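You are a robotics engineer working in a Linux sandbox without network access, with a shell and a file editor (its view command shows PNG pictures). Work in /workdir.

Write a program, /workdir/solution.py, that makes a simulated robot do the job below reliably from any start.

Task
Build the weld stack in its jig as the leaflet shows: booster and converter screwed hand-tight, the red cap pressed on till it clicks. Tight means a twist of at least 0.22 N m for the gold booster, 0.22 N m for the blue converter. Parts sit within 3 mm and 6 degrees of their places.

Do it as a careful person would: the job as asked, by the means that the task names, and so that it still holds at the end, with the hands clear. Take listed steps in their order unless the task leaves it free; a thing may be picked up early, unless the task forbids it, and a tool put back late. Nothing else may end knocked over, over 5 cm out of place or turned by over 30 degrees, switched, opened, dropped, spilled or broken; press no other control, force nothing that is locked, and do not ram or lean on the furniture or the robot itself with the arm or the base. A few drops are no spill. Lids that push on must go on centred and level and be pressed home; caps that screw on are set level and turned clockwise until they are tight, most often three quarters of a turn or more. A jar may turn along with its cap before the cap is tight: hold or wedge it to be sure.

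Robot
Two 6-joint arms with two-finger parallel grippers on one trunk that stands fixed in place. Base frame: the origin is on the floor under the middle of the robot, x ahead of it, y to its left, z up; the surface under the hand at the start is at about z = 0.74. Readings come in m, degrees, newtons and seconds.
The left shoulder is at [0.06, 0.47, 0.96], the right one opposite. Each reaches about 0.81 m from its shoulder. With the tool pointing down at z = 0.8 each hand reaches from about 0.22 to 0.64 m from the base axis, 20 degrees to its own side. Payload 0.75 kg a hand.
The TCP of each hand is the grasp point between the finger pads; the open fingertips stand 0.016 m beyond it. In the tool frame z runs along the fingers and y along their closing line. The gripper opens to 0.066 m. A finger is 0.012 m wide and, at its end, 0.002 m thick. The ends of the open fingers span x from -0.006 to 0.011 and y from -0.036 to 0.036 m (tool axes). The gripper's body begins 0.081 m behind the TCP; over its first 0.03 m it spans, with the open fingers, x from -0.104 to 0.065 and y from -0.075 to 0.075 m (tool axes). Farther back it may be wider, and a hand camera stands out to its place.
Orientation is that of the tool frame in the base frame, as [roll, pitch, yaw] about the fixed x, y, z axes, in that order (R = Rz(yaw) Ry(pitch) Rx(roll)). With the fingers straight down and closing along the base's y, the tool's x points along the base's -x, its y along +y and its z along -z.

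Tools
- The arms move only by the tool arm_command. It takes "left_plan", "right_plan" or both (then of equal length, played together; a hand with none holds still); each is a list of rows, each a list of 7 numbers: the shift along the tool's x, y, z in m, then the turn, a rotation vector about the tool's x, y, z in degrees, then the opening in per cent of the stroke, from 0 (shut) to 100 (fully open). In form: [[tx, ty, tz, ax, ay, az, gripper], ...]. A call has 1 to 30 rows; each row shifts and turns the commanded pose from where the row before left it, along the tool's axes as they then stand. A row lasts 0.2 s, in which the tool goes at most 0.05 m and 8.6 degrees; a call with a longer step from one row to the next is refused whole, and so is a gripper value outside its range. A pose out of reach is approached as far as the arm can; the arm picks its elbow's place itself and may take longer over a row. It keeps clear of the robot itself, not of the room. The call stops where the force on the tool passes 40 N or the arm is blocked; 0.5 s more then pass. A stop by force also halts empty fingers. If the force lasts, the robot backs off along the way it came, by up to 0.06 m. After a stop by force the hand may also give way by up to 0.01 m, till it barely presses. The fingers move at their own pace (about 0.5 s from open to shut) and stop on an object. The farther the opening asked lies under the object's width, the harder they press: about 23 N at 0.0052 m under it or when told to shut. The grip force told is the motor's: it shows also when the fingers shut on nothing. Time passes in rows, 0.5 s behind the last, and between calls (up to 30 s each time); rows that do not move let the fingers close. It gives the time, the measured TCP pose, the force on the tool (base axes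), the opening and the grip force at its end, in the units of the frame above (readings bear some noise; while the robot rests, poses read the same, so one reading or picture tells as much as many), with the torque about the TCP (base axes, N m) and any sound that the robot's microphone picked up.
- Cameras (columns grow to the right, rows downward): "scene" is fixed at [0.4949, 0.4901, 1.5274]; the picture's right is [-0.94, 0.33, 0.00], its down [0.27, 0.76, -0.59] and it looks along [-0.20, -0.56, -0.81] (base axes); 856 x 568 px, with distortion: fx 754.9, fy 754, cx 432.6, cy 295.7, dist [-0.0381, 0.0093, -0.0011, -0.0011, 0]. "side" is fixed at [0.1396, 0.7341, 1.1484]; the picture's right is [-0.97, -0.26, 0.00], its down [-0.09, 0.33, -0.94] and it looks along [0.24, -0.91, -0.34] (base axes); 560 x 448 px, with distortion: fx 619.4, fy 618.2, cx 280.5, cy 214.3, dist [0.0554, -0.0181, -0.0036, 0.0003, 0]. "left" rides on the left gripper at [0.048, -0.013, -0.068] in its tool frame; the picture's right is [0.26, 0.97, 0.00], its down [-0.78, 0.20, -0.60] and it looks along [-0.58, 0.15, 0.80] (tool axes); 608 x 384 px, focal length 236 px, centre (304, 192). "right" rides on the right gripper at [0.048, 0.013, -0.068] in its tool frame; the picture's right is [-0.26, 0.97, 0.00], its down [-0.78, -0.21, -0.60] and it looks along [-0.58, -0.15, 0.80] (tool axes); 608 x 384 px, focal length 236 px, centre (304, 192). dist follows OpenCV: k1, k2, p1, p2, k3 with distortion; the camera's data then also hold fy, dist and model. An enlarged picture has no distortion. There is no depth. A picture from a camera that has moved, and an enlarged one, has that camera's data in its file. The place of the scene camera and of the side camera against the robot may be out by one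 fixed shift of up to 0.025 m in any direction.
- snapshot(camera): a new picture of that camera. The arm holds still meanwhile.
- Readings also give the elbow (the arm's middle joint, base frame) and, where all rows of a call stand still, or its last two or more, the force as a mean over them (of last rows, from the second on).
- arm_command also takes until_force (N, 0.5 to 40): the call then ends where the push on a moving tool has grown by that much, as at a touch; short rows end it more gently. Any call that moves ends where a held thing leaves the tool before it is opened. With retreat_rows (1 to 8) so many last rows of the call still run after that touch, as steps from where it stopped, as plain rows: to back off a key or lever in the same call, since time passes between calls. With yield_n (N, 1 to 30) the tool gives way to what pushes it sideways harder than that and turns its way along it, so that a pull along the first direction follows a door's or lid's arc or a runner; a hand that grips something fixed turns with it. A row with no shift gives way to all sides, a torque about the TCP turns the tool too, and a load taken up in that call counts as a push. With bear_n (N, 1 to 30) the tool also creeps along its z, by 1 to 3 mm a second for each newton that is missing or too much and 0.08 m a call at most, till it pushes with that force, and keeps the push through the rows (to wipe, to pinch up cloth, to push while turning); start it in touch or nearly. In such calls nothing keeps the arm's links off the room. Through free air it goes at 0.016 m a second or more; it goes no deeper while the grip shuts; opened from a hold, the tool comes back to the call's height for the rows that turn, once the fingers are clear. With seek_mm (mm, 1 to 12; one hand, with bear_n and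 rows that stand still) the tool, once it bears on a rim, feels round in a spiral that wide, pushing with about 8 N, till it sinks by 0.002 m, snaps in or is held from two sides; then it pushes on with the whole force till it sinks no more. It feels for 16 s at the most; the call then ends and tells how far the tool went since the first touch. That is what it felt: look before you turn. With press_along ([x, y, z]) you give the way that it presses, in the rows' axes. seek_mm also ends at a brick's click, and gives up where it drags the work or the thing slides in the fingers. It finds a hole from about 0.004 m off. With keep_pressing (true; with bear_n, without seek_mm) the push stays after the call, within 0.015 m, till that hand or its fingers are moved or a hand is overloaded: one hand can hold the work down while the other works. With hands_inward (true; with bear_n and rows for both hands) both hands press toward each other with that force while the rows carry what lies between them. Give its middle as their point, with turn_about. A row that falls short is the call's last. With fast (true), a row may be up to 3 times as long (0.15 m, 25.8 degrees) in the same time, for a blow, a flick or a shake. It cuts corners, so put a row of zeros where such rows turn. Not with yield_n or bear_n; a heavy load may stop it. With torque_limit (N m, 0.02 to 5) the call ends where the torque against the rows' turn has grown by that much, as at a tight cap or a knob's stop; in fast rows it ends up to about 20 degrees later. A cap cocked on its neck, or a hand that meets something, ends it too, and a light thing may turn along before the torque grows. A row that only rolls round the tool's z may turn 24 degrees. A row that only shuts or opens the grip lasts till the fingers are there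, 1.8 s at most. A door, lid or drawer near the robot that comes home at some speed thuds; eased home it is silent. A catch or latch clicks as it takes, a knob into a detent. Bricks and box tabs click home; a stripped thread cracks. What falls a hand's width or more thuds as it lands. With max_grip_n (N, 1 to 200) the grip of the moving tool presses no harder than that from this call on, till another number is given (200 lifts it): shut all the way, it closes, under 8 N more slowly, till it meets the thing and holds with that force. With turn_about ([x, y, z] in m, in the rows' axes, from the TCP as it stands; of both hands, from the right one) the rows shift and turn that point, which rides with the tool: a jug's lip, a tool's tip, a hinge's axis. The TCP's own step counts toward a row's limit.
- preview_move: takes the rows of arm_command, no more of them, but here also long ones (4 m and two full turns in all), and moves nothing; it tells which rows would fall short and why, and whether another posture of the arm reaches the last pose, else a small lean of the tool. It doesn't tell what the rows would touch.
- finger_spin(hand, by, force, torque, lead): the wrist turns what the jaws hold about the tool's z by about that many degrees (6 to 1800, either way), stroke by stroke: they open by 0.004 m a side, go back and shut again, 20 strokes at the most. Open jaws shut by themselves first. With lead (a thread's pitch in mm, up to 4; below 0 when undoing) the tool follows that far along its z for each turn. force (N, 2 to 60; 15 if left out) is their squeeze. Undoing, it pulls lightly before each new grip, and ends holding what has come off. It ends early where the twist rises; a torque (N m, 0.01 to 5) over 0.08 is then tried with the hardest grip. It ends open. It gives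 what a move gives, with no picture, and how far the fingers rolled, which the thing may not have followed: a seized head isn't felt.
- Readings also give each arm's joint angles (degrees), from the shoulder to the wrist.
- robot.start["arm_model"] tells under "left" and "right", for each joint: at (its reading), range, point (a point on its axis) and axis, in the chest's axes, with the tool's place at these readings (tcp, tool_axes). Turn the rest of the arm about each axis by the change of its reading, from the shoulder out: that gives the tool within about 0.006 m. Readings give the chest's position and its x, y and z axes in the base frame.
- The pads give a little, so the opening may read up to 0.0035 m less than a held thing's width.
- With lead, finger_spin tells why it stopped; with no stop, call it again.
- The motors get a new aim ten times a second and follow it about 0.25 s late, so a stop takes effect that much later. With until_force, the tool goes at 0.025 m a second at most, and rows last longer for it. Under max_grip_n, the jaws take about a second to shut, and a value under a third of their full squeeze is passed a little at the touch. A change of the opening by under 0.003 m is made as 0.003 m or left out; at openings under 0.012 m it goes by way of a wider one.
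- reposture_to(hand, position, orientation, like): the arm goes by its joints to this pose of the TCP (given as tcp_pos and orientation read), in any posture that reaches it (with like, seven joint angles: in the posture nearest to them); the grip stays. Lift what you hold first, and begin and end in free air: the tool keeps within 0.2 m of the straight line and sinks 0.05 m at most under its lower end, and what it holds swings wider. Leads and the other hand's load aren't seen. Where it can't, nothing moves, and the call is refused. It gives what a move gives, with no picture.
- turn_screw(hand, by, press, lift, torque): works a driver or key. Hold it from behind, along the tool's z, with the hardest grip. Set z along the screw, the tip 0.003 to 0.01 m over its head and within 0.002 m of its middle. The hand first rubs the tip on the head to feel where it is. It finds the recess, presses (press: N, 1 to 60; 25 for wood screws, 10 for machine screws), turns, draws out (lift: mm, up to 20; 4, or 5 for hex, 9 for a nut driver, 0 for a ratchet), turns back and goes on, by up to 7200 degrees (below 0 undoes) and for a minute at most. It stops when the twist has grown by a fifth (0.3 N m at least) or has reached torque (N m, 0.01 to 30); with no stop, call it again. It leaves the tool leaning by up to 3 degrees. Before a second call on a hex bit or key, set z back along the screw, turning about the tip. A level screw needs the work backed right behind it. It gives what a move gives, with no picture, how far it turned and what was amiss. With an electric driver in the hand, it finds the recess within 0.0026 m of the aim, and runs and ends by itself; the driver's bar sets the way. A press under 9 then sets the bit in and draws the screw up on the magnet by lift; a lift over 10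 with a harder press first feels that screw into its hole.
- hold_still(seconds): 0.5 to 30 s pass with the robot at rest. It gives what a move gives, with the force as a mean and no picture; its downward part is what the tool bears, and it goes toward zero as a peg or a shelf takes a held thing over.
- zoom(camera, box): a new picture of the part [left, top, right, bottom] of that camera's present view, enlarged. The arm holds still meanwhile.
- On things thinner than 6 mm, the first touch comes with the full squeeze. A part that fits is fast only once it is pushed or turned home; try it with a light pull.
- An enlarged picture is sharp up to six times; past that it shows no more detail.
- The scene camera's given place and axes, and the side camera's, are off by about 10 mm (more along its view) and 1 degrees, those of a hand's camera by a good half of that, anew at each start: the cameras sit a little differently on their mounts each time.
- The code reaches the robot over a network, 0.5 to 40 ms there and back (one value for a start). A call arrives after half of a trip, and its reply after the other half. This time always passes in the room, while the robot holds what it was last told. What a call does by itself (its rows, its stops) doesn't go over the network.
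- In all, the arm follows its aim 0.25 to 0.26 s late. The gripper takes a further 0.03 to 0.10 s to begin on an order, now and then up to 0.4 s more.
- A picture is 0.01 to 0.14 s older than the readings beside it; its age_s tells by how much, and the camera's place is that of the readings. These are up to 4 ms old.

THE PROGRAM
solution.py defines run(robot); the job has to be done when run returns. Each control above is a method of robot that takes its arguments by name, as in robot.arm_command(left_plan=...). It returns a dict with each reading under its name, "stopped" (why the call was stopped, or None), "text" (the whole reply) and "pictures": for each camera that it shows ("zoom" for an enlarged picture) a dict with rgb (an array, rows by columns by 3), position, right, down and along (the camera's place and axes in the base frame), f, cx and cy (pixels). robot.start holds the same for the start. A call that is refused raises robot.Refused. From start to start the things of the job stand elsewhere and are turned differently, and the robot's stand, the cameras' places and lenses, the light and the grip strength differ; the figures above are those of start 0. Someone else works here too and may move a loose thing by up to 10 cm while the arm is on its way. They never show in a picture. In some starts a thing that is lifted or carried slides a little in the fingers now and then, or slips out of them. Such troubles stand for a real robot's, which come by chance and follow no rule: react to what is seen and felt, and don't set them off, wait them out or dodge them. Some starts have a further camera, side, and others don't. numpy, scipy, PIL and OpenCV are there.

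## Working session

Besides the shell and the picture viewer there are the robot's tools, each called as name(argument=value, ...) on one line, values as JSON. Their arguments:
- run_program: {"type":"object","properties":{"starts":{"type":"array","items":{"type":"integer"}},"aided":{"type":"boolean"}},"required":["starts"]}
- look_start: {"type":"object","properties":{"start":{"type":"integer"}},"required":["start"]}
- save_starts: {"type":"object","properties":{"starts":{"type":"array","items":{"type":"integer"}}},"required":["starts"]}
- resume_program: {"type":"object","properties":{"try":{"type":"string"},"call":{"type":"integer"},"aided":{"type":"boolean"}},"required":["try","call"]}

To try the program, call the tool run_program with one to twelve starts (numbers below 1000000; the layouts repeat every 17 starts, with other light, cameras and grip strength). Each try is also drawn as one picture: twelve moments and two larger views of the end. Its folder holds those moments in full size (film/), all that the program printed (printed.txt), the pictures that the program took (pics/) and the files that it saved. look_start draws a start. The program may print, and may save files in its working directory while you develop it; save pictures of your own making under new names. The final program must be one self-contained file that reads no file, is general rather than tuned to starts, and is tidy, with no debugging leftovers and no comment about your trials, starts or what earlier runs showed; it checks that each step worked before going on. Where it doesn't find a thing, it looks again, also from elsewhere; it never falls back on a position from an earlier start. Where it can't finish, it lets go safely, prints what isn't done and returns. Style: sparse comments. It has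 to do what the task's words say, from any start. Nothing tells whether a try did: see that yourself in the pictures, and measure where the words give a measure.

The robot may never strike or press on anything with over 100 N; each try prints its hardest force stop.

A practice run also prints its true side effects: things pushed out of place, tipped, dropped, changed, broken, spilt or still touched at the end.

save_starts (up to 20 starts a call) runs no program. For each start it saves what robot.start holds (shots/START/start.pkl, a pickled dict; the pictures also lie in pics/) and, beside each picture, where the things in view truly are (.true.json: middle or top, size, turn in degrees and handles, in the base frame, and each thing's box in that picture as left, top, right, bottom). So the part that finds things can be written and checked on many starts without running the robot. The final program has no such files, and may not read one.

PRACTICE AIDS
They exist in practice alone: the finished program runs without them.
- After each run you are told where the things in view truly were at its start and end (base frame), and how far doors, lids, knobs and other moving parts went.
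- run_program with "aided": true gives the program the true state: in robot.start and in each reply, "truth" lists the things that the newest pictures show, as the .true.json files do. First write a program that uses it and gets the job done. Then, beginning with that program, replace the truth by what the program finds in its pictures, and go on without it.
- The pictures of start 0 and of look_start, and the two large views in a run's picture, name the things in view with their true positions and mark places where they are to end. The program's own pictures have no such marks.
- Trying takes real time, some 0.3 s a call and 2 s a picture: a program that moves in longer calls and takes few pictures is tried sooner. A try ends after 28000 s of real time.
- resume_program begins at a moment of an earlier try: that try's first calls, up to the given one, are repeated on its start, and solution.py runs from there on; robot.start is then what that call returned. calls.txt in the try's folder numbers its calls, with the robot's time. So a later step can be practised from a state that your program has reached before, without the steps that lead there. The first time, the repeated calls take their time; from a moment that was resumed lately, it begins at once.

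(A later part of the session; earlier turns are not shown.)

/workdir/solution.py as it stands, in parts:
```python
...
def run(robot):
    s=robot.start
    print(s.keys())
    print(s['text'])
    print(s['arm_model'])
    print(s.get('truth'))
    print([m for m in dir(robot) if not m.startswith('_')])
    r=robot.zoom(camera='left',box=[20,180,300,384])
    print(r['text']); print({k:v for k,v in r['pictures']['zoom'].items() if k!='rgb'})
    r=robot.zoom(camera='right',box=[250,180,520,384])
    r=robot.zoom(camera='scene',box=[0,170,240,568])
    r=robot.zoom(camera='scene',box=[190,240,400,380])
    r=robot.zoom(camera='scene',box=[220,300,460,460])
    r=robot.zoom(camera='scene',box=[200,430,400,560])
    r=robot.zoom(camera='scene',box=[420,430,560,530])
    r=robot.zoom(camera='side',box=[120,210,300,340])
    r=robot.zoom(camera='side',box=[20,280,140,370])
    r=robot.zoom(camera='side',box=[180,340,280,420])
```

View /workdir/runs/002_start0/pics/001_zoom.png

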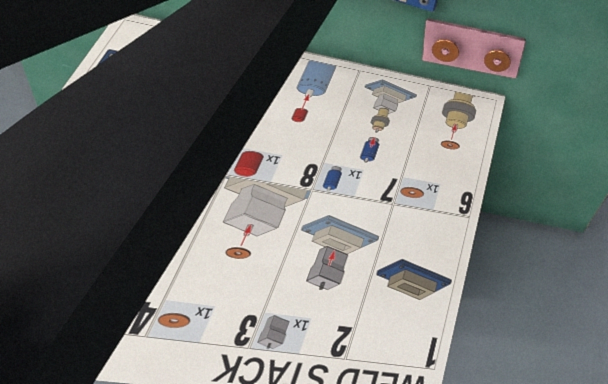

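View /workdir/runs/002_start0/pics/002_zoom.png

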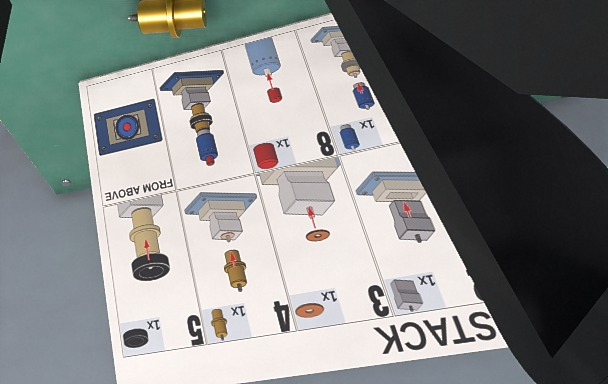

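View /workdir/runs/002_start0/pics/004_zoom.png

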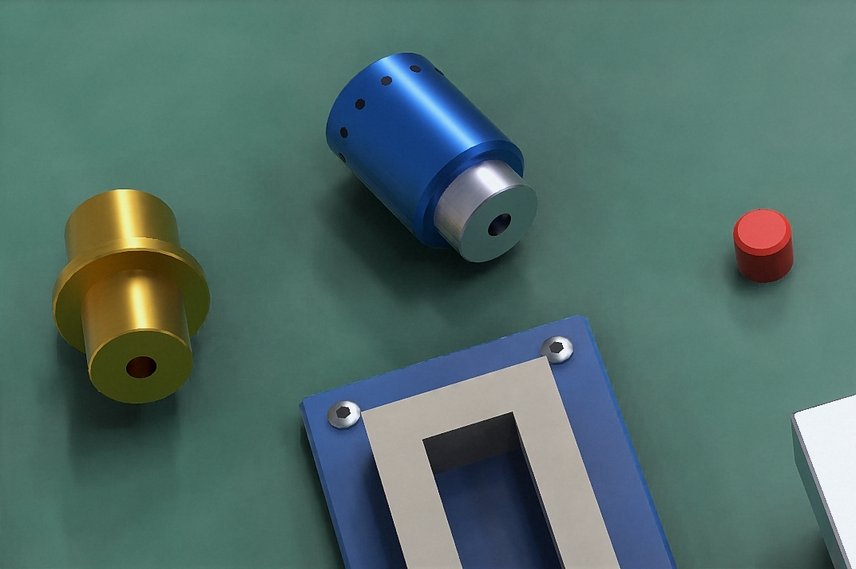

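View /workdir/runs/002_start0/pics/008_zoom.png

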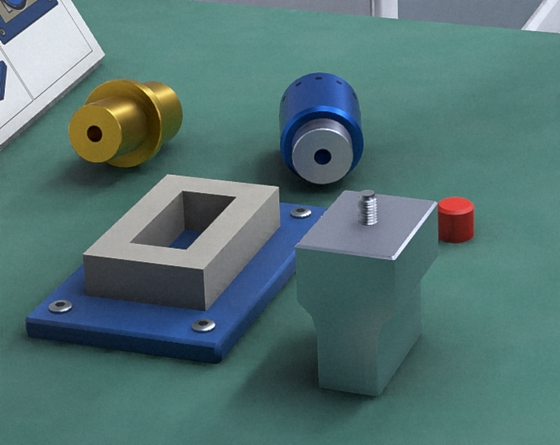

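View /workdir/runs/002_start0/film.png

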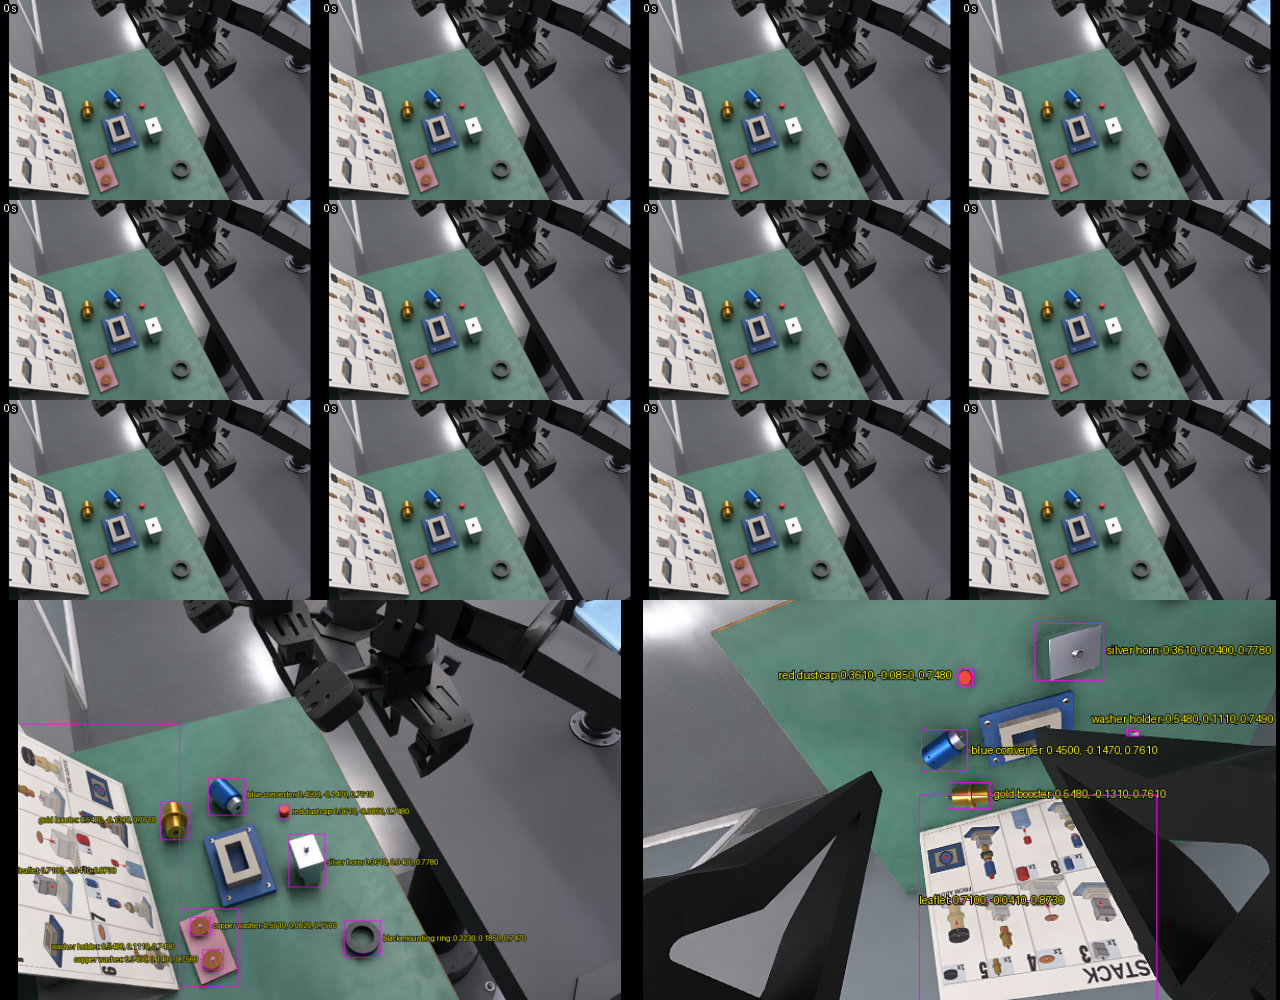

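```bash
cd /workdir; cat > /tmp/m.py <<'E'
import pickle, json, numpy as np, cv2, glob
ims=[]
for s in range(17):
    st=pickle.load(open(f'shots/{s}/start.pkl','rb'))
    print('---',s, list(st['pictures'].keys()), st['left_tcp_pos'],st['right_tcp_pos'],st['chest position'], np.round(st['chest axes'][0],3))
    th={}
    for f in glob.glob(f'shots/{s}/pics/*.true.json'):
        for t in json.load(open(f))['things']:
            th[(t['name'],tuple(t['centre']))]=t
    for k in sorted(th): 
        t=th[k]; print('   ',t['name'],t['centre'],t['size'],t['yaw'],t['tilt'],t['foot_top_z'])
    p=st['pictures']['scene']; print('   scene',p['position'],p['along'],p['f'],p['rgb'].shape)
    if 'side' in st['pictures']:
        p=st['pictures']['side']; print('   side',p['position'],p['along'],p['f'],p['rgb'].shape)
    im=cv2.resize(st['pictures']['scene']['rgb'][:,:,::-1],(642,426)); cv2.putText(im,str(s),(5,25),0,1,(0,255,255),2); ims.append(im)
ims.append(np.zeros_like(ims[0]))
for k in range(2):
    cv2.imwrite(f'/tmp/all{k}.png',np.vstack([np.hstack(ims[k*9+i*3:k*9+i*3+3]) for i in range(3)]))
E
python3 /tmp/m.py
```

```text
--- 0 ['scene', 'right', 'left', 'side'] [0.2656, 0.1167, 1.0882] [0.3381, -0.1045, 1.045] [-0.0001, 0.0001, 0.96] [1. 0. 0.]
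    black mounting ring [0.323, 0.185, 0.747] [0.054, 0.054, 0.014] 24.0 0 [0.74, 0.754]
    blue converter [0.45, -0.147, 0.761] [0.042, 0.042, 0.074] 111.0 90 [0.74, 0.782]
    copper washer [0.545, 0.14, 0.756] [0.03, 0.03, 0.002] -84.0 0 [0.755, 0.757]
    copper washer [0.551, 0.082, 0.756] [0.03, 0.03, 0.002] -84.0 0 [0.755, 0.757]
    gold booster [0.548, -0.131, 0.761] [0.046, 0.046, 0.077] -93.0 101 [0.731, 0.791]
    leaflet [0.71, -0.041, 0.873] [0.42, 0.193, 0.265] -87.0 0 [0.74, 1.005]
    red dust cap [0.361, -0.085, 0.748] [0.018, 0.018, 0.016] 89.0 0 [0.74, 0.756]
    silver horn [0.361, 0.04, 0.778] [0.056, 0.042, 0.077] 89.0 0 [0.74, 0.817]
    washer holder [0.548, 0.111, 0.749] [0.11, 0.056, 0.019] -84.0 0 [0.74, 0.759]
   scene [0.4949 0.4901 1.5274] [-0.1967 -0.5579 -0.8063] 754.9 (568, 856, 3)
   side [0.1396 0.7341 1.1484] [ 0.2435 -0.9096 -0.3366] 619.4 (448, 560, 3)
--- 1 ['scene', 'right', 'left', 'side'] [0.3206, 0.151, 1.0114] [0.3332, -0.1199, 0.9952] [0.0001, 0.0, 0.9602] [1. 0. 0.]
    black mounting ring [0.406, -0.009, 0.747] [0.054, 0.054, 0.014] -139.0 0 [0.74, 0.754]
    blue converter [0.575, 0.137, 0.761] [0.042, 0.042, 0.074] 62.0 90 [0.735, 0.788]
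    copper washer [0.536, 0.268, 0.756] [0.03, 0.03, 0.002] -88.0 0 [0.755, 0.757]
    copper washer [0.538, 0.21, 0.756] [0.03, 0.03, 0.002] -88.0 0 [0.755, 0.757]
    gold booster [0.503, -0.21, 0.761] [0.046, 0.046, 0.077] -4.0 101 [0.731, 0.791]
    red dust cap [0.455, -0.106, 0.748] [0.018, 0.018, 0.016] -8.0 0 [0.74, 0.756]
    silver horn [0.443, 0.291, 0.778] [0.056, 0.042, 0.077] 54.0 0 [0.74, 0.817]
    washer holder [0.537, 0.239, 0.749] [0.11, 0.056, 0.019] -88.0 0 [0.74, 0.759]
   scene [0.2378 0.5621 1.4577] [ 0.2619 -0.6373 -0.7248] 650.4 (568, 856, 3)
   side [ 0.0054 -0.9528  1.1995] [ 0.4018  0.8736 -0.2745] 619.4 (448, 560, 3)
--- 2 ['scene', 'right', 'left', 'side'] [0.3394, 0.1011, 1.0112] [0.3547, -0.3021, 1.0366] [0.0001, -0.0, 0.96] [1. 0. 0.]
    black mounting ring [0.374, -0.221, 0.747] [0.054, 0.054, 0.014] -81.0 0 [0.74, 0.754]
    blue converter [0.373, -0.09, 0.761] [0.042, 0.042, 0.074] -54.0 90 [0.74, 0.782]
    copper washer [0.504, 0.105, 0.756] [0.03, 0.03, 0.002] -86.0 0 [0.755, 0.757]
    copper washer [0.508, 0.047, 0.756] [0.03, 0.03, 0.002] -86.0 0 [0.755, 0.757]
    gold booster [0.331, 0.079, 0.761] [0.046, 0.046, 0.077] -19.0 101 [0.731, 0.791]
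    red dust cap [0.485, -0.277, 0.748] [0.018, 0.018, 0.016] 32.0 0 [0.74, 0.756]
    silver horn [0.416, 0.075, 0.778] [0.056, 0.042, 0.077] 109.0 0 [0.74, 0.817]
    washer holder [0.506, 0.076, 0.749] [0.11, 0.056, 0.019] -86.0 0 [0.74, 0.759]
   scene [0.6363 0.3763 1.4644] [-0.3526 -0.5506 -0.7566] 705.1 (568, 856, 3)
   side [-0.141   0.4128  1.2309] [ 0.6141 -0.6635 -0.4274] 619.4 (448, 560, 3)
--- 3 ['scene', 'right', 'left', 'side'] [0.3379, 0.1052, 1.0087] [0.3844, -0.2536, 1.0276] [0.0001, -0.0001, 0.9599] [1. 0. 0.]
    black mounting ring [0.338, 0.213, 0.747] [0.054, 0.054, 0.014] 124.0 0 [0.74, 0.754]
    blue converter [0.499, -0.2, 0.761] [0.042, 0.042, 0.074] 19.0 90 [0.74, 0.782]
    copper washer [0.456, 0.219, 0.756] [0.03, 0.03, 0.002] -110.0 0 [0.755, 0.757]
    copper washer [0.477, 0.273, 0.756] [0.03, 0.03, 0.002] -110.0 0 [0.755, 0.757]
    gold booster [0.352, -0.142, 0.761] [0.046, 0.046, 0.077] -53.0 101 [0.731, 0.791]
    leaflet [0.726, -0.034, 0.873] [0.42, 0.193, 0.265] -92.0 0 [0.74, 1.005]
    red dust cap [0.302, -0.235, 0.748] [0.018, 0.018, 0.016] -47.0 0 [0.74, 0.756]
    silver horn [0.584, -0.058, 0.778] [0.056, 0.042, 0.077] -91.0 0 [0.74, 0.817]
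    washer holder [0.467, 0.246, 0.749] [0.11, 0.056, 0.019] -110.0 0 [0.74, 0.759]
   scene [0.1417 0.6642 1.3499] [ 0.3539 -0.7301 -0.5846] 727.8 (568, 856, 3)
   side [-0.184  -0.5227  1.1819] [ 0.6362  0.6726 -0.3781] 565.4 (448, 560, 3)
--- 4 ['scene', 'right', 'left', 'side'] [0.3535, 0.224, 1.0659] [0.3466, -0.0713, 0.9795] [0.0, -0.0, 0.96] [1. 0. 0.]
    black mounting ring [0.345, 0.336, 0.747] [0.054, 0.054, 0.014] -3.0 0 [0.74, 0.754]
    blue converter [0.506, -0.244, 0.761] [0.042, 0.042, 0.074] 43.0 90 [0.74, 0.782]
    copper washer [0.462, 0.222, 0.756] [0.03, 0.03, 0.002] -123.0 0 [0.755, 0.757]
    copper washer [0.494, 0.27, 0.756] [0.03, 0.03, 0.002] -123.0 0 [0.755, 0.757]
    gold booster [0.586, 0.13, 0.761] [0.046, 0.046, 0.077] -3.0 101 [0.731, 0.791]
    leaflet [0.74, 0.024, 0.873] [0.42, 0.193, 0.265] -88.0 0 [0.74, 1.005]
    red dust cap [0.38, -0.088, 0.748] [0.018, 0.018, 0.016] -142.0 0 [0.74, 0.756]
    silver horn [0.352, 0.149, 0.778] [0.056, 0.042, 0.077] 86.0 0 [0.74, 0.817]
    washer holder [0.478, 0.246, 0.749] [0.11, 0.056, 0.019] -123.0 0 [0.74, 0.759]
   scene [ 0.6906 -0.4723  1.4735] [-0.3452  0.5702 -0.7454] 551.4 (568, 856, 3)
   side [ 0.1453 -0.7123  1.1481] [ 0.318   0.8898 -0.3272] 619.4 (448, 560, 3)
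--- 5 ['scene', 'right', 'left', 'side'] [0.3181, 0.156, 1.0425] [0.3317, -0.1251, 1.0288] [0.0001, -0.0, 0.96] [1. 0. 0.]
    black mounting ring [0.375, 0.271, 0.747] [0.054, 0.054, 0.014] 139.0 0 [0.74, 0.754]
    blue converter [0.295, -0.139, 0.761] [0.042, 0.042, 0.074] -174.0 90 [0.74, 0.782]
    copper washer [0.466, 0.18, 0.756] [0.03, 0.03, 0.002] -121.0 0 [0.755, 0.757]
    copper washer [0.496, 0.23, 0.756] [0.03, 0.03, 0.002] -121.0 0 [0.755, 0.757]
    gold booster [0.36, -0.202, 0.761] [0.046, 0.046, 0.077] 35.0 101 [0.731, 0.791]
    leaflet [0.669, -0.029, 0.873] [0.42, 0.193, 0.265] -89.0 0 [0.74, 1.005]
    red dust cap [0.513, -0.11, 0.748] [0.018, 0.018, 0.016] 55.0 0 [0.74, 0.756]
    silver horn [0.295, -0.012, 0.778] [0.056, 0.042, 0.077] -139.0 0 [0.74, 0.817]
    washer holder [0.481, 0.205, 0.749] [0.11, 0.056, 0.019] -121.0 0 [0.74, 0.759]
   scene [0.6216 0.4474 1.5042] [-0.3674 -0.5031 -0.7823] 623.4 (568, 856, 3)
   side [ 0.0318 -1.0226  1.2123] [ 0.2718  0.9114 -0.3091] 619.4 (448, 560, 3)
--- 6 ['scene', 'right', 'left', 'side'] [0.3257, 0.1382, 1.0147] [0.3263, -0.1381, 1.0629] [-0.0001, -0.0001, 0.9599] [1. 0. 0.]
    black mounting ring [0.341, 0.138, 0.747] [0.054, 0.054, 0.014] 149.0 0 [0.74, 0.754]
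    blue converter [0.323, -0.061, 0.761] [0.042, 0.042, 0.074] 42.0 90 [0.74, 0.782]
    copper washer [0.536, 0.244, 0.756] [0.03, 0.03, 0.002] -88.0 0 [0.755, 0.757]
    copper washer [0.538, 0.186, 0.756] [0.03, 0.03, 0.002] -88.0 0 [0.755, 0.757]
    gold booster [0.54, 0.005, 0.761] [0.046, 0.046, 0.077] 23.0 101 [0.731, 0.791]
    leaflet [0.704, -0.027, 0.873] [0.42, 0.193, 0.265] -87.0 0 [0.74, 1.005]
    red dust cap [0.535, -0.31, 0.748] [0.018, 0.018, 0.016] 108.0 0 [0.74, 0.756]
    silver horn [0.417, 0.245, 0.778] [0.056, 0.042, 0.077] 98.0 0 [0.74, 0.817]
    washer holder [0.537, 0.215, 0.749] [0.11, 0.056, 0.019] -88.0 0 [0.74, 0.759]
   scene [ 0.6818 -0.4937  1.4886] [-0.3611  0.5191 -0.7747] 563.2 (568, 856, 3)
   side [ 0.1239 -1.0949  1.2894] [ 0.2372  0.9049 -0.3534] 619.4 (448, 560, 3)
--- 7 ['scene', 'right', 'left', 'side'] [0.2893, 0.0254, 1.0503] [0.3865, -0.3036, 1.0406] [0.0002, 0.0001, 0.9599] [1. 0. 0.]
    black mounting ring [0.289, 0.161, 0.747] [0.054, 0.054, 0.014] 25.0 0 [0.74, 0.754]
    blue converter [0.474, -0.139, 0.761] [0.042, 0.042, 0.074] 33.0 90 [0.74, 0.782]
    copper washer [0.391, 0.185, 0.756] [0.03, 0.03, 0.002] -74.0 0 [0.755, 0.757]
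    copper washer [0.406, 0.129, 0.756] [0.03, 0.03, 0.002] -74.0 0 [0.755, 0.757]
    gold booster [0.431, -0.257, 0.761] [0.046, 0.046, 0.077] 25.0 101 [0.731, 0.791]
    leaflet [0.654, 0.084, 0.873] [0.42, 0.193, 0.265] -91.0 0 [0.74, 1.005]
    red dust cap [0.257, -0.338, 0.748] [0.018, 0.018, 0.016] 32.0 0 [0.74, 0.756]
    silver horn [0.497, -0.033, 0.778] [0.056, 0.042, 0.077] -61.0 0 [0.74, 0.817]
    washer holder [0.399, 0.157, 0.749] [0.11, 0.056, 0.019] -74.0 0 [0.74, 0.759]
   scene [0.2456 0.5578 1.4901] [ 0.1082 -0.6865 -0.719 ] 708.0 (568, 856, 3)
   side [-0.0366 -0.1462  1.6942] [ 0.3458  0.1037 -0.9326] 472.0 (448, 560, 3)
--- 8 ['scene', 'right', 'left', 'side'] [0.3464, 0.0723, 1.0135] [0.4248, -0.3213, 1.0341] [0.0, 0.0001, 0.9598] [1. 0. 0.]
    black mounting ring [0.35, -0.049, 0.747] [0.054, 0.054, 0.014] 147.0 0 [0.74, 0.754]
    blue converter [0.29, -0.144, 0.761] [0.042, 0.042, 0.074] 125.0 90 [0.74, 0.782]
    copper washer [0.465, 0.099, 0.756] [0.03, 0.03, 0.002] -85.0 0 [0.755, 0.757]
    copper washer [0.471, 0.042, 0.756] [0.03, 0.03, 0.002] -85.0 0 [0.755, 0.757]
    gold booster [0.576, -0.104, 0.761] [0.046, 0.046, 0.077] 120.0 101 [0.731, 0.791]
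    leaflet [0.733, -0.121, 0.873] [0.42, 0.193, 0.265] -90.0 0 [0.74, 1.005]
    red dust cap [0.305, -0.247, 0.748] [0.018, 0.018, 0.016] 32.0 0 [0.74, 0.756]
    silver horn [0.335, 0.103, 0.778] [0.056, 0.042, 0.077] 173.0 0 [0.74, 0.817]
    washer holder [0.468, 0.071, 0.749] [0.11, 0.056, 0.019] -85.0 0 [0.74, 0.759]
   scene [-0.0891  0.3102  1.4243] [ 0.498  -0.5716 -0.6521] 754.9 (568, 856, 3)
   side [ 0.1544 -0.7833  1.2328] [ 0.2843  0.8517 -0.4401] 571.6 (448, 560, 3)
--- 9 ['scene', 'right', 'left', 'side'] [0.3533, -0.0186, 0.9552] [0.338, -0.3681, 1.0388] [0.0002, -0.0, 0.96] [1. 0. 0.]
    black mounting ring [0.313, 0.105, 0.747] [0.054, 0.054, 0.014] 68.0 0 [0.74, 0.754]
    blue converter [0.575, -0.156, 0.761] [0.042, 0.042, 0.074] 48.0 90 [0.74, 0.782]
    copper washer [0.436, 0.059, 0.756] [0.03, 0.03, 0.002] -64.0 0 [0.755, 0.757]
    copper washer [0.462, 0.006, 0.756] [0.03, 0.03, 0.002] -64.0 0 [0.755, 0.757]
    gold booster [0.597, -0.435, 0.761] [0.046, 0.046, 0.077] 138.0 101 [0.731, 0.791]
    leaflet [0.734, -0.16, 0.873] [0.42, 0.193, 0.265] -90.0 0 [0.74, 1.005]
    red dust cap [0.393, -0.448, 0.748] [0.018, 0.018, 0.016] -61.0 0 [0.74, 0.756]
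    silver horn [0.343, -0.035, 0.778] [0.056, 0.042, 0.077] -10.0 0 [0.74, 0.817]
    washer holder [0.449, 0.032, 0.749] [0.11, 0.056, 0.019] -64.0 0 [0.74, 0.759]
   scene [ 0.7033 -0.9623  1.7651] [-0.2803  0.6064 -0.7441] 754.9 (568, 856, 3)
   side [ 0.1336 -0.9367  1.2368] [ 0.3058  0.8453 -0.4381] 540.3 (448, 560, 3)
--- 10 ['scene', 'right', 'left', 'side'] [0.3522, 0.0324, 0.9582] [0.3925, -0.3285, 1.0285] [0.0001, 0.0001, 0.96] [1. 0. 0.]
    black mounting ring [0.344, 0.117, 0.747] [0.054, 0.054, 0.014] 55.0 0 [0.74, 0.754]
    blue converter [0.572, -0.207, 0.761] [0.042, 0.042, 0.074] -116.0 90 [0.74, 0.782]
    copper washer [0.551, 0.15, 0.756] [0.03, 0.03, 0.002] -72.0 0 [0.755, 0.757]
    copper washer [0.568, 0.094, 0.756] [0.03, 0.03, 0.002] -72.0 0 [0.755, 0.757]
    gold booster [0.415, -0.285, 0.761] [0.046, 0.046, 0.077] -106.0 101 [0.731, 0.791]
    leaflet [0.725, -0.013, 0.873] [0.42, 0.193, 0.265] -88.0 0 [0.74, 1.005]
    red dust cap [0.36, -0.17, 0.748] [0.018, 0.018, 0.016] -32.0 0 [0.74, 0.756]
    silver horn [0.347, -0.022, 0.778] [0.056, 0.042, 0.077] 133.0 0 [0.74, 0.817]
    washer holder [0.56, 0.122, 0.749] [0.11, 0.056, 0.019] -72.0 0 [0.74, 0.759]
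   scene [0.7032 0.249  1.538 ] [-0.3503 -0.4092 -0.8425] 584.8 (568, 856, 3)
   side [ 0.1342 -0.8075  1.0752] [ 0.2982  0.9188 -0.2587] 619.4 (448, 560, 3)
--- 11 ['scene', 'right', 'left', 'side'] [0.3149, 0.1627, 1.084] [0.3385, -0.1029, 1.0052] [-0.0001, -0.0001, 0.9602] [1. 0. 0.]
    black mounting ring [0.304, 0.096, 0.747] [0.054, 0.054, 0.014] 81.0 0 [0.74, 0.754]
    blue converter [0.315, -0.129, 0.761] [0.042, 0.042, 0.074] -177.0 90 [0.74, 0.782]
    copper washer [0.617, 0.146, 0.756] [0.03, 0.03, 0.002] -98.0 0 [0.755, 0.757]
    copper washer [0.626, 0.204, 0.756] [0.03, 0.03, 0.002] -98.0 0 [0.755, 0.757]
    gold booster [0.495, -0.149, 0.761] [0.046, 0.046, 0.077] 66.0 101 [0.731, 0.791]
    leaflet [0.683, -0.117, 0.873] [0.42, 0.193, 0.265] -91.0 0 [0.74, 1.005]
    red dust cap [0.427, -0.11, 0.748] [0.018, 0.018, 0.016] -177.0 0 [0.74, 0.756]
    silver horn [0.466, 0.306, 0.778] [0.056, 0.042, 0.077] -34.0 0 [0.74, 0.817]
   scene [0.1615 0.6187 1.4692] [ 0.2691 -0.6694 -0.6925] 745.5 (568, 856, 3)
   side [ 0.2777 -0.7541  1.1069] [ 0.1309  0.953  -0.2733] 573.1 (448, 560, 3)
--- 12 ['scene', 'right', 'left', 'side'] [0.2729, 0.0994, 1.0569] [0.3729, -0.1888, 1.0134] [-0.0001, 0.0001, 0.96] [1. 0. 0.]
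    black mounting ring [0.312, 0.062, 0.747] [0.054, 0.054, 0.014] -103.0 0 [0.74, 0.754]
    blue converter [0.521, -0.208, 0.761] [0.042, 0.042, 0.074] -55.0 90 [0.74, 0.782]
    copper washer [0.548, 0.132, 0.756] [0.03, 0.03, 0.002] -87.0 0 [0.755, 0.757]
    copper washer [0.552, 0.074, 0.756] [0.03, 0.03, 0.002] -87.0 0 [0.755, 0.757]
    gold booster [0.55, -0.057, 0.761] [0.046, 0.046, 0.077] -38.0 101 [0.731, 0.791]
    leaflet [0.719, -0.047, 0.873] [0.42, 0.193, 0.265] -88.0 0 [0.74, 1.005]
    red dust cap [0.466, -0.288, 0.748] [0.018, 0.018, 0.016] 125.0 0 [0.74, 0.756]
    silver horn [0.433, 0.172, 0.778] [0.056, 0.042, 0.077] -100.0 0 [0.74, 0.817]
    washer holder [0.55, 0.103, 0.749] [0.11, 0.056, 0.019] -87.0 0 [0.74, 0.759]
   scene [0.1862 0.5471 1.3713] [ 0.3094 -0.7373 -0.6005] 753.3 (568, 856, 3)
   side [ 0.1544 -0.7522  1.1419] [ 0.2655  0.8921 -0.3655] 560.9 (448, 560, 3)
--- 13 ['scene', 'right', 'left', 'side'] [0.2835, 0.0633, 1.0879] [0.3635, -0.2072, 1.0579] [0.0001, 0.0002, 0.9601] [1. 0. 0.]
    black mounting ring [0.574, -0.037, 0.747] [0.054, 0.054, 0.014] -54.0 0 [0.74, 0.754]
    blue converter [0.393, -0.161, 0.761] [0.042, 0.042, 0.074] 161.0 90 [0.736, 0.786]
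    copper washer [0.441, 0.113, 0.756] [0.03, 0.03, 0.002] -90.0 0 [0.755, 0.757]
    copper washer [0.441, 0.171, 0.756] [0.03, 0.03, 0.002] -90.0 0 [0.755, 0.757]
    gold booster [0.307, -0.188, 0.761] [0.046, 0.046, 0.077] 88.0 101 [0.731, 0.791]
    leaflet [0.734, -0.11, 0.873] [0.42, 0.193, 0.265] -90.0 0 [0.74, 1.005]
    red dust cap [0.556, -0.127, 0.748] [0.018, 0.018, 0.016] 26.0 0 [0.74, 0.756]
    silver horn [0.348, 0.033, 0.778] [0.056, 0.042, 0.077] 169.0 0 [0.74, 0.817]
    washer holder [0.441, 0.142, 0.749] [0.11, 0.056, 0.019] -90.0 0 [0.74, 0.759]
   scene [0.0466 0.6514 1.8013] [ 0.2421 -0.5999 -0.7625] 754.9 (568, 856, 3)
   side [ 0.0166 -1.0396  1.3853] [ 0.318   0.8432 -0.4335] 619.4 (448, 560, 3)
--- 14 ['scene', 'right', 'left', 'side'] [0.3324, 0.1222, 1.0238] [0.3196, -0.1529, 1.0215] [-0.0001, -0.0001, 0.9597] [1. 0. 0.]
    black mounting ring [0.335, 0.049, 0.747] [0.054, 0.054, 0.014] 98.0 0 [0.74, 0.754]
    blue converter [0.575, -0.101, 0.761] [0.042, 0.042, 0.074] -95.0 90 [0.74, 0.782]
    copper washer [0.431, 0.206, 0.756] [0.03, 0.03, 0.002] -126.0 0 [0.755, 0.757]
    copper washer [0.465, 0.253, 0.756] [0.03, 0.03, 0.002] -126.0 0 [0.755, 0.757]
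    gold booster [0.289, -0.282, 0.761] [0.046, 0.046, 0.077] -139.0 101 [0.727, 0.796]
    red dust cap [0.557, 0.096, 0.748] [0.018, 0.018, 0.016] -77.0 0 [0.74, 0.756]
    silver horn [0.33, -0.057, 0.778] [0.056, 0.042, 0.077] 50.0 0 [0.74, 0.817]
    washer holder [0.448, 0.23, 0.749] [0.11, 0.056, 0.019] -126.0 0 [0.74, 0.759]
   scene [0.1916 0.6636 1.3077] [ 0.2182 -0.8058 -0.5505] 720.8 (568, 856, 3)
   side [ 0.2443 -0.7921  1.14  ] [ 0.09    0.9385 -0.3333] 506.1 (448, 560, 3)
--- 15 ['scene', 'right', 'left', 'side'] [0.345, 0.0792, 0.9917] [0.3696, -0.2545, 1.0665] [0.0, -0.0001, 0.96] [1. 0. 0.]
    black mounting ring [0.387, 0.221, 0.747] [0.054, 0.054, 0.014] 178.0 0 [0.74, 0.754]
    blue converter [0.608, -0.141, 0.761] [0.042, 0.042, 0.074] 36.0 90 [0.74, 0.782]
    copper washer [0.553, 0.101, 0.756] [0.03, 0.03, 0.002] -97.0 0 [0.755, 0.757]
    copper washer [0.56, 0.158, 0.756] [0.03, 0.03, 0.002] -97.0 0 [0.755, 0.757]
    gold booster [0.385, -0.385, 0.761] [0.046, 0.046, 0.077] -118.0 101 [0.731, 0.791]
    red dust cap [0.484, -0.353, 0.748] [0.018, 0.018, 0.016] 85.0 0 [0.74, 0.756]
    silver horn [0.36, 0.105, 0.778] [0.056, 0.042, 0.077] 164.0 0 [0.74, 0.817]
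    washer holder [0.557, 0.129, 0.749] [0.11, 0.056, 0.019] -97.0 0 [0.74, 0.759]
   scene [ 0.0504 -0.723   1.3361] [ 0.4381  0.6447 -0.6265] 754.9 (568, 856, 3)
   side [-0.1443  0.4624  1.2189] [ 0.603  -0.6628 -0.4439] 556.1 (448, 560, 3)
--- 16 ['scene', 'right', 'left', 'side'] [0.2675, 0.1125, 1.0691] [0.3245, -0.1415, 1.0498] [0.0001, 0.0, 0.9602] [1. 0. 0.]
    black mounting ring [0.262, 0.202, 0.747] [0.054, 0.054, 0.014] 10.0 0 [0.74, 0.754]
    blue converter [0.518, -0.161, 0.761] [0.042, 0.042, 0.074] 146.0 90 [0.74, 0.782]
    copper washer [0.498, 0.125, 0.756] [0.03, 0.03, 0.002] -79.0 0 [0.755, 0.757]
    copper washer [0.508, 0.068, 0.756] [0.03, 0.03, 0.002] -79.0 0 [0.755, 0.757]
    gold booster [0.288, -0.086, 0.761] [0.046, 0.046, 0.077] -125.0 101 [0.731, 0.791]
    leaflet [0.676, -0.116, 0.873] [0.42, 0.193, 0.265] -90.0 0 [0.74, 1.005]
    red dust cap [0.405, -0.215, 0.748] [0.018, 0.018, 0.016] -134.0 0 [0.74, 0.756]
    silver horn [0.496, 0.246, 0.778] [0.056, 0.042, 0.077] -123.0 0 [0.74, 0.817]
    washer holder [0.503, 0.096, 0.749] [0.11, 0.056, 0.019] -79.0 0 [0.74, 0.759]
   scene [0.544  0.5704 1.4813] [-0.2894 -0.6113 -0.7366] 694.3 (568, 856, 3)
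   side [ 0.0857 -0.7842  1.0433] [ 0.4095  0.8954 -0.1748] 619.4 (448, 560, 3)
```

View /tmp/all0.png

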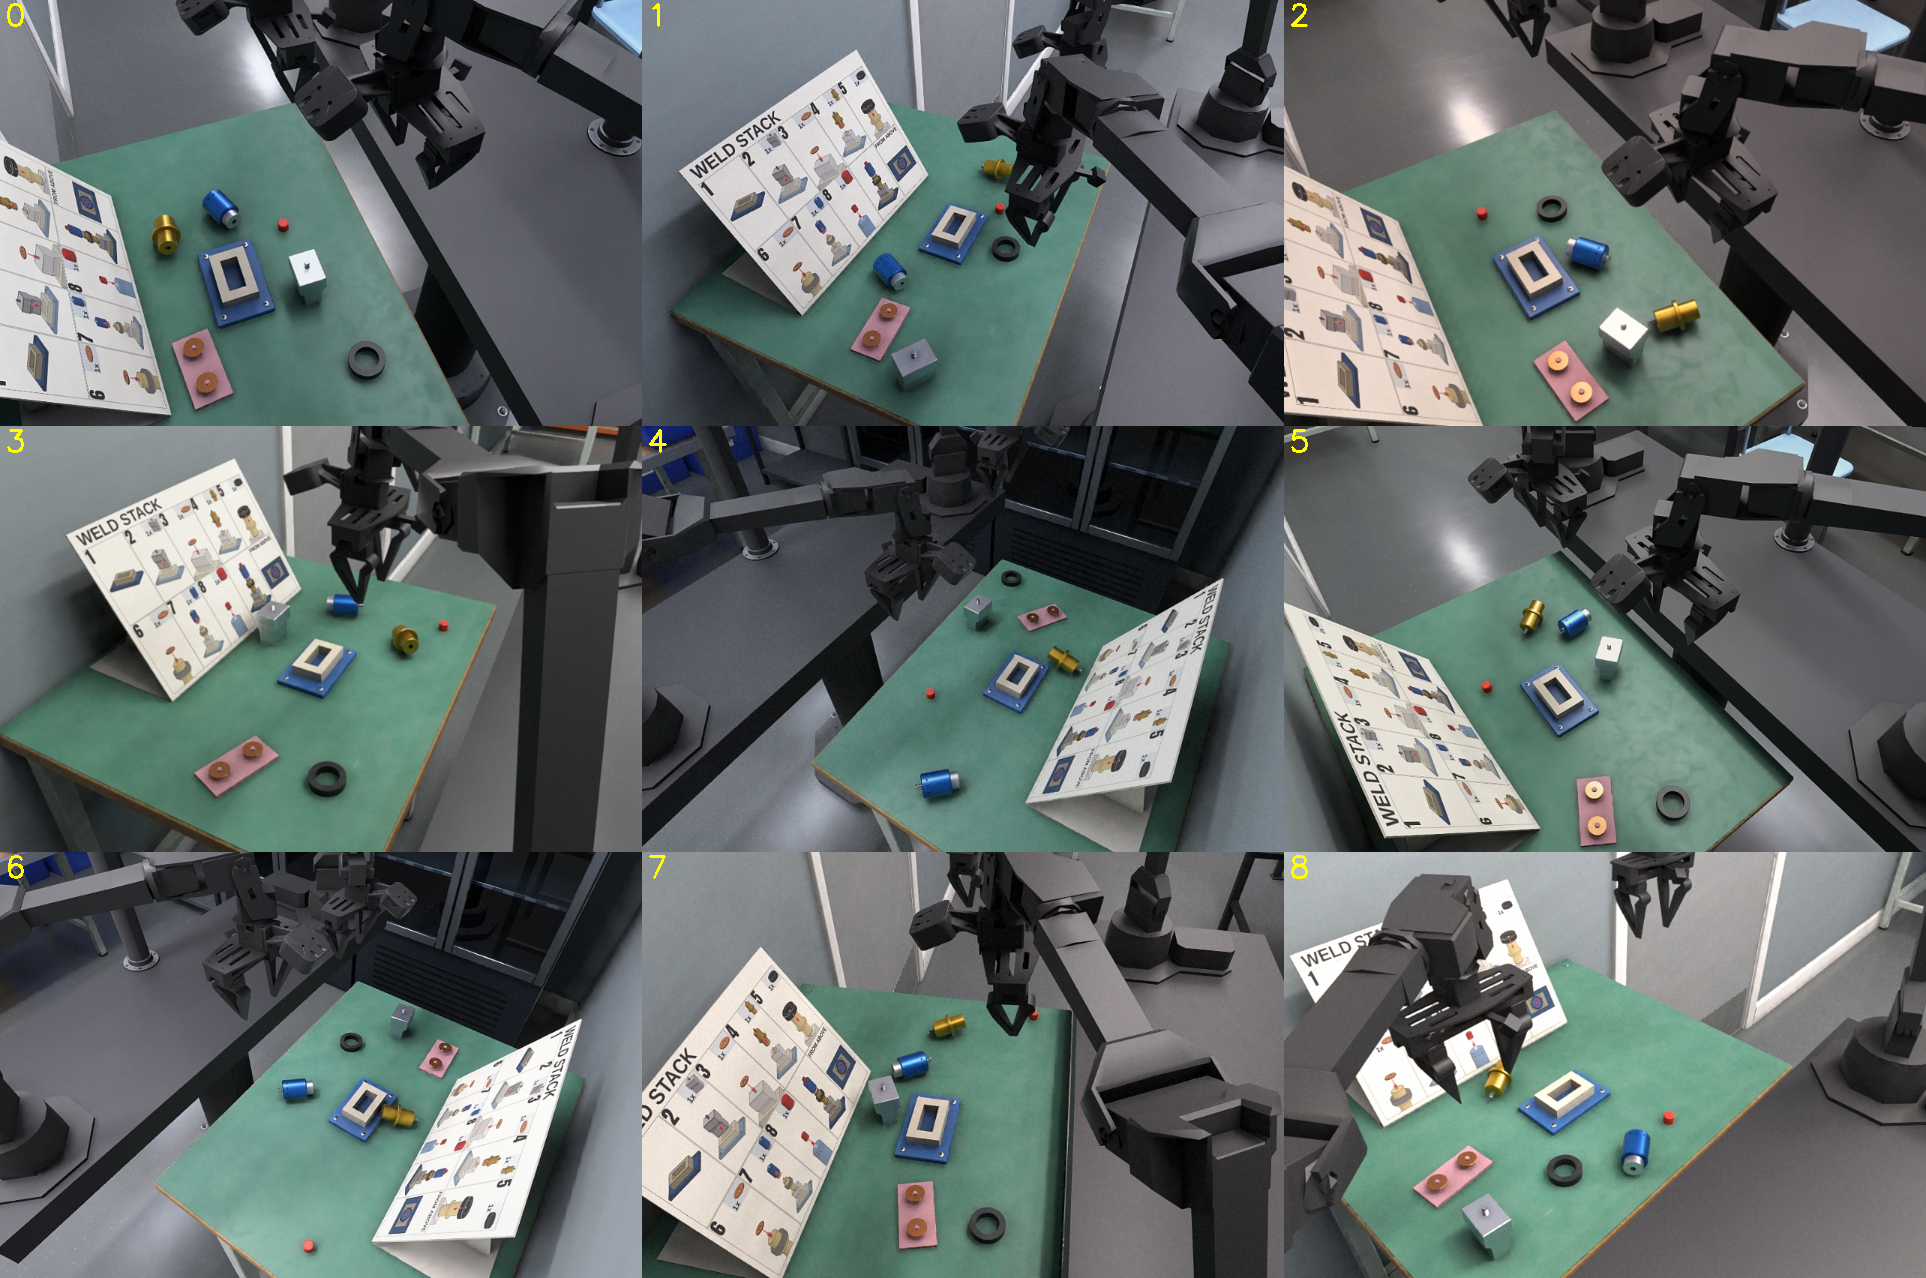

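View /tmp/all1.png

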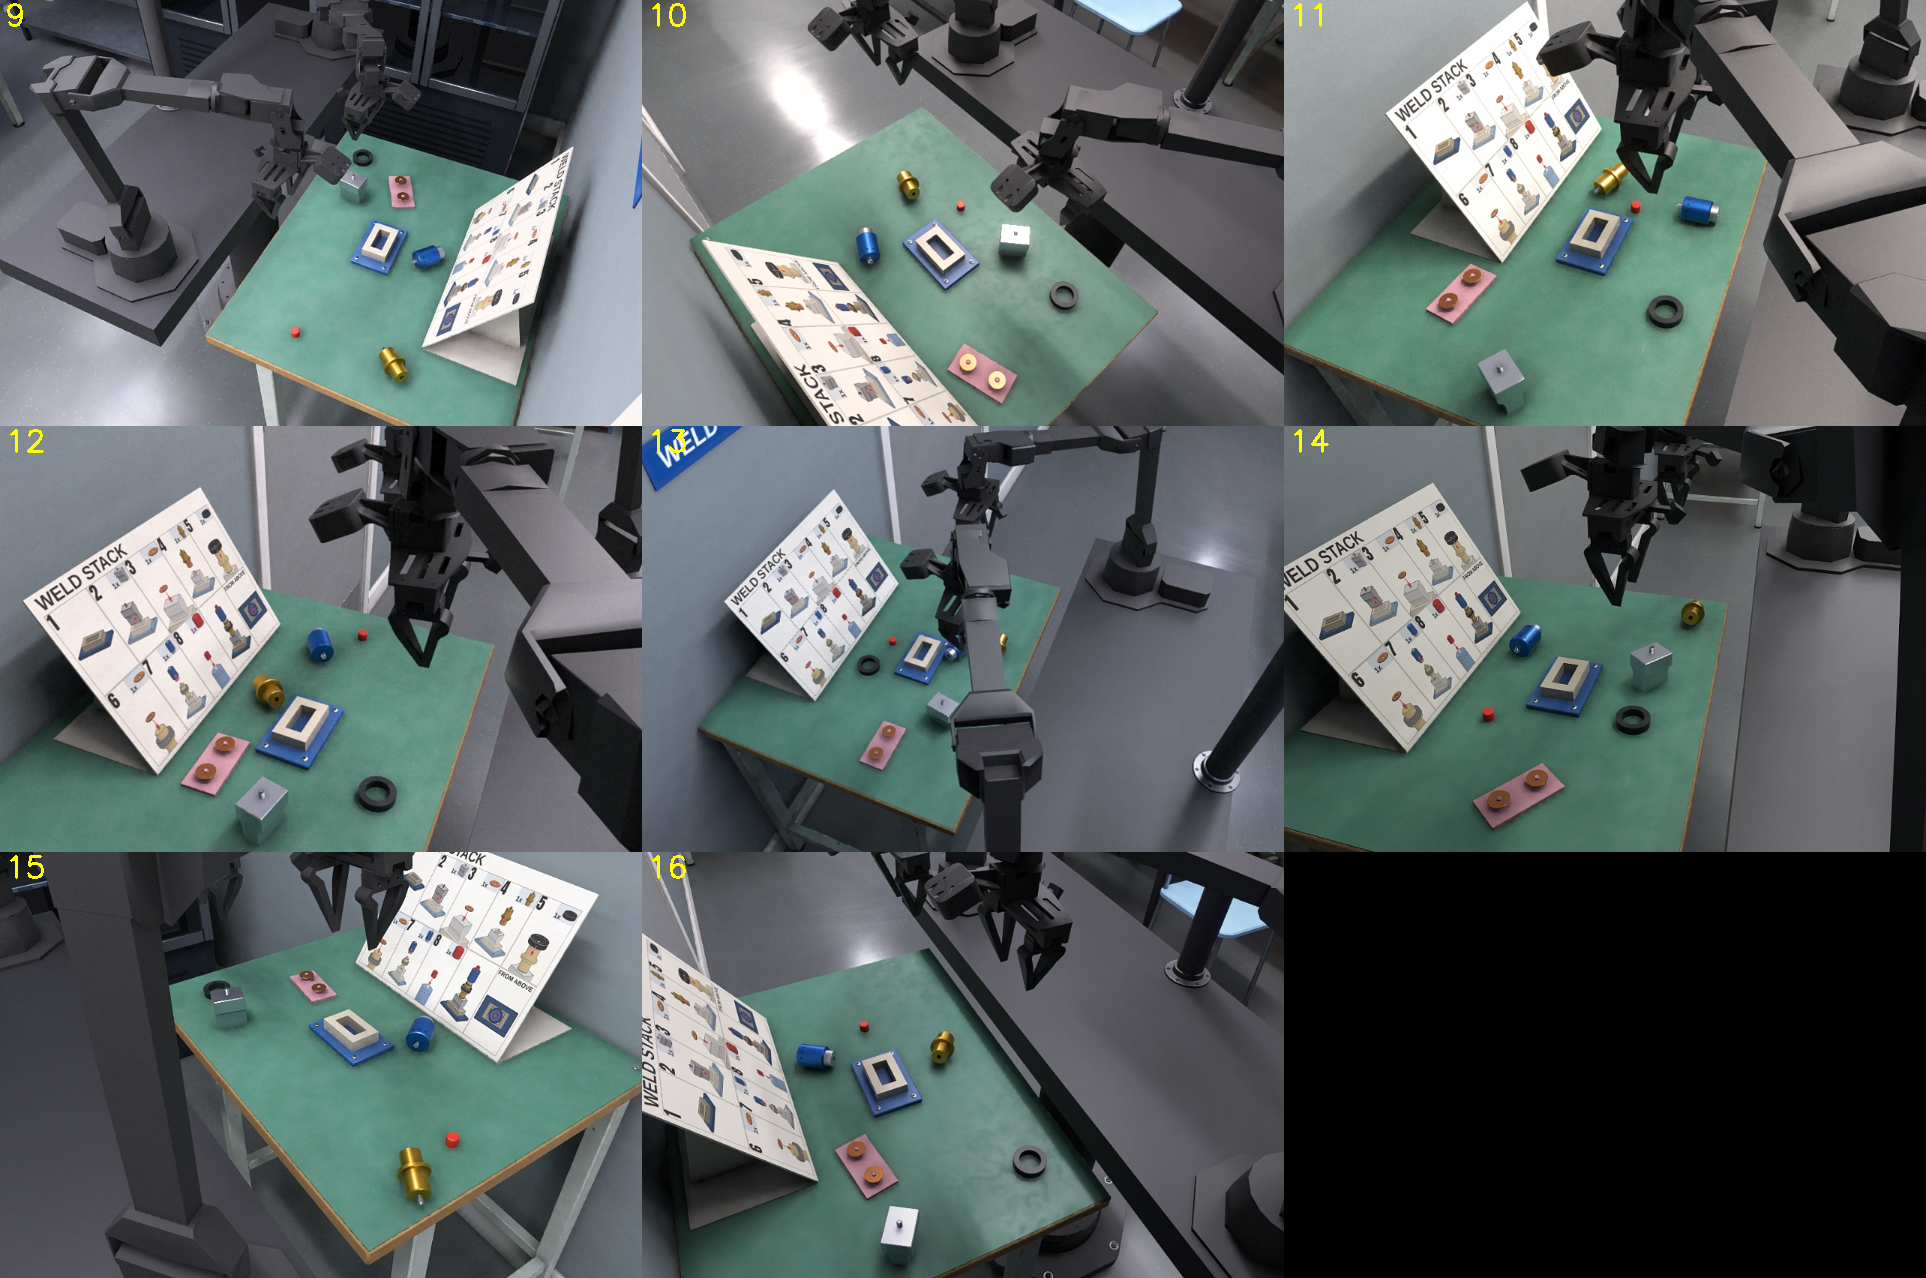

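```bash
cd /workdir; cat > solution.py <<'E'
import numpy as np, pickle, os, sys, time
from scipy.spatial.transform import Rotation as Ro
np.set_printoptions(precision=4,suppress=True,linewidth=200)
def Rof(o): return Ro.from_euler('xyz',o,degrees=True).as_matrix()
def run(robot):
    print(os.getcwd(), os.listdir('.'), os.path.exists('/workdir/shots'), sys.version)
    import cv2, scipy; print(cv2.__version__, scipy.__version__, np.__version__)
    s=robot.start
    def pr(tag,r,h='right'):
        print(tag, r['time'], np.array(r[h+'_tcp_pos']), r[h+'_orientation'], r[h+'_force'], r[h+'_joint angles'], r['stopped'], list(r['pictures'].keys()))
    pr('start',s)
    z=[0,0,0,0,0,0,100]
    r=robot.arm_command(right_plan=[z]); print(r['text']); pr('zero',r)
    for i in range(2):
        r=robot.arm_command(right_plan=[z]); pr('zero',r)
    r=robot.arm_command(right_plan=[[0,0,0.03,0,0,0,100]]*4); pr('down .12',r)
    for i in range(2):
        r=robot.arm_command(right_plan=[z]); pr('zero',r)
    r=robot.hold_still(seconds=2); pr('hold',r)
    for i in range(8):
        r=robot.arm_command(right_plan=[[-0.001,0,0,0,0,0,100]]); pr('x+1',r)
    for i in range(8):
        r=robot.arm_command(right_plan=[[0.001,0,0,0,0,0,100]]); pr('x-1',r)
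    for i in range(8):
        r=robot.arm_command(right_plan=[[0,0,-0.001,0,0,0,100]]); pr('z+1',r)
    for i in range(8):
        r=robot.arm_command(right_plan=[[0,0,0.001,0,0,0,100]]); pr('z-1',r)
    for i in range(6):
        r=robot.arm_command(right_plan=[[0,0,0,1,0,0,100]]); pr('rx+1',r)
    r=robot.preview_move(right_plan=[[0.0,0,0.3,0,0,0,100],[-0.6,0,0,0,0,0,100]]); print(r)
    r=robot.snapshot(camera='right'); print(r['text'])
E
```

```text
(no output)
```

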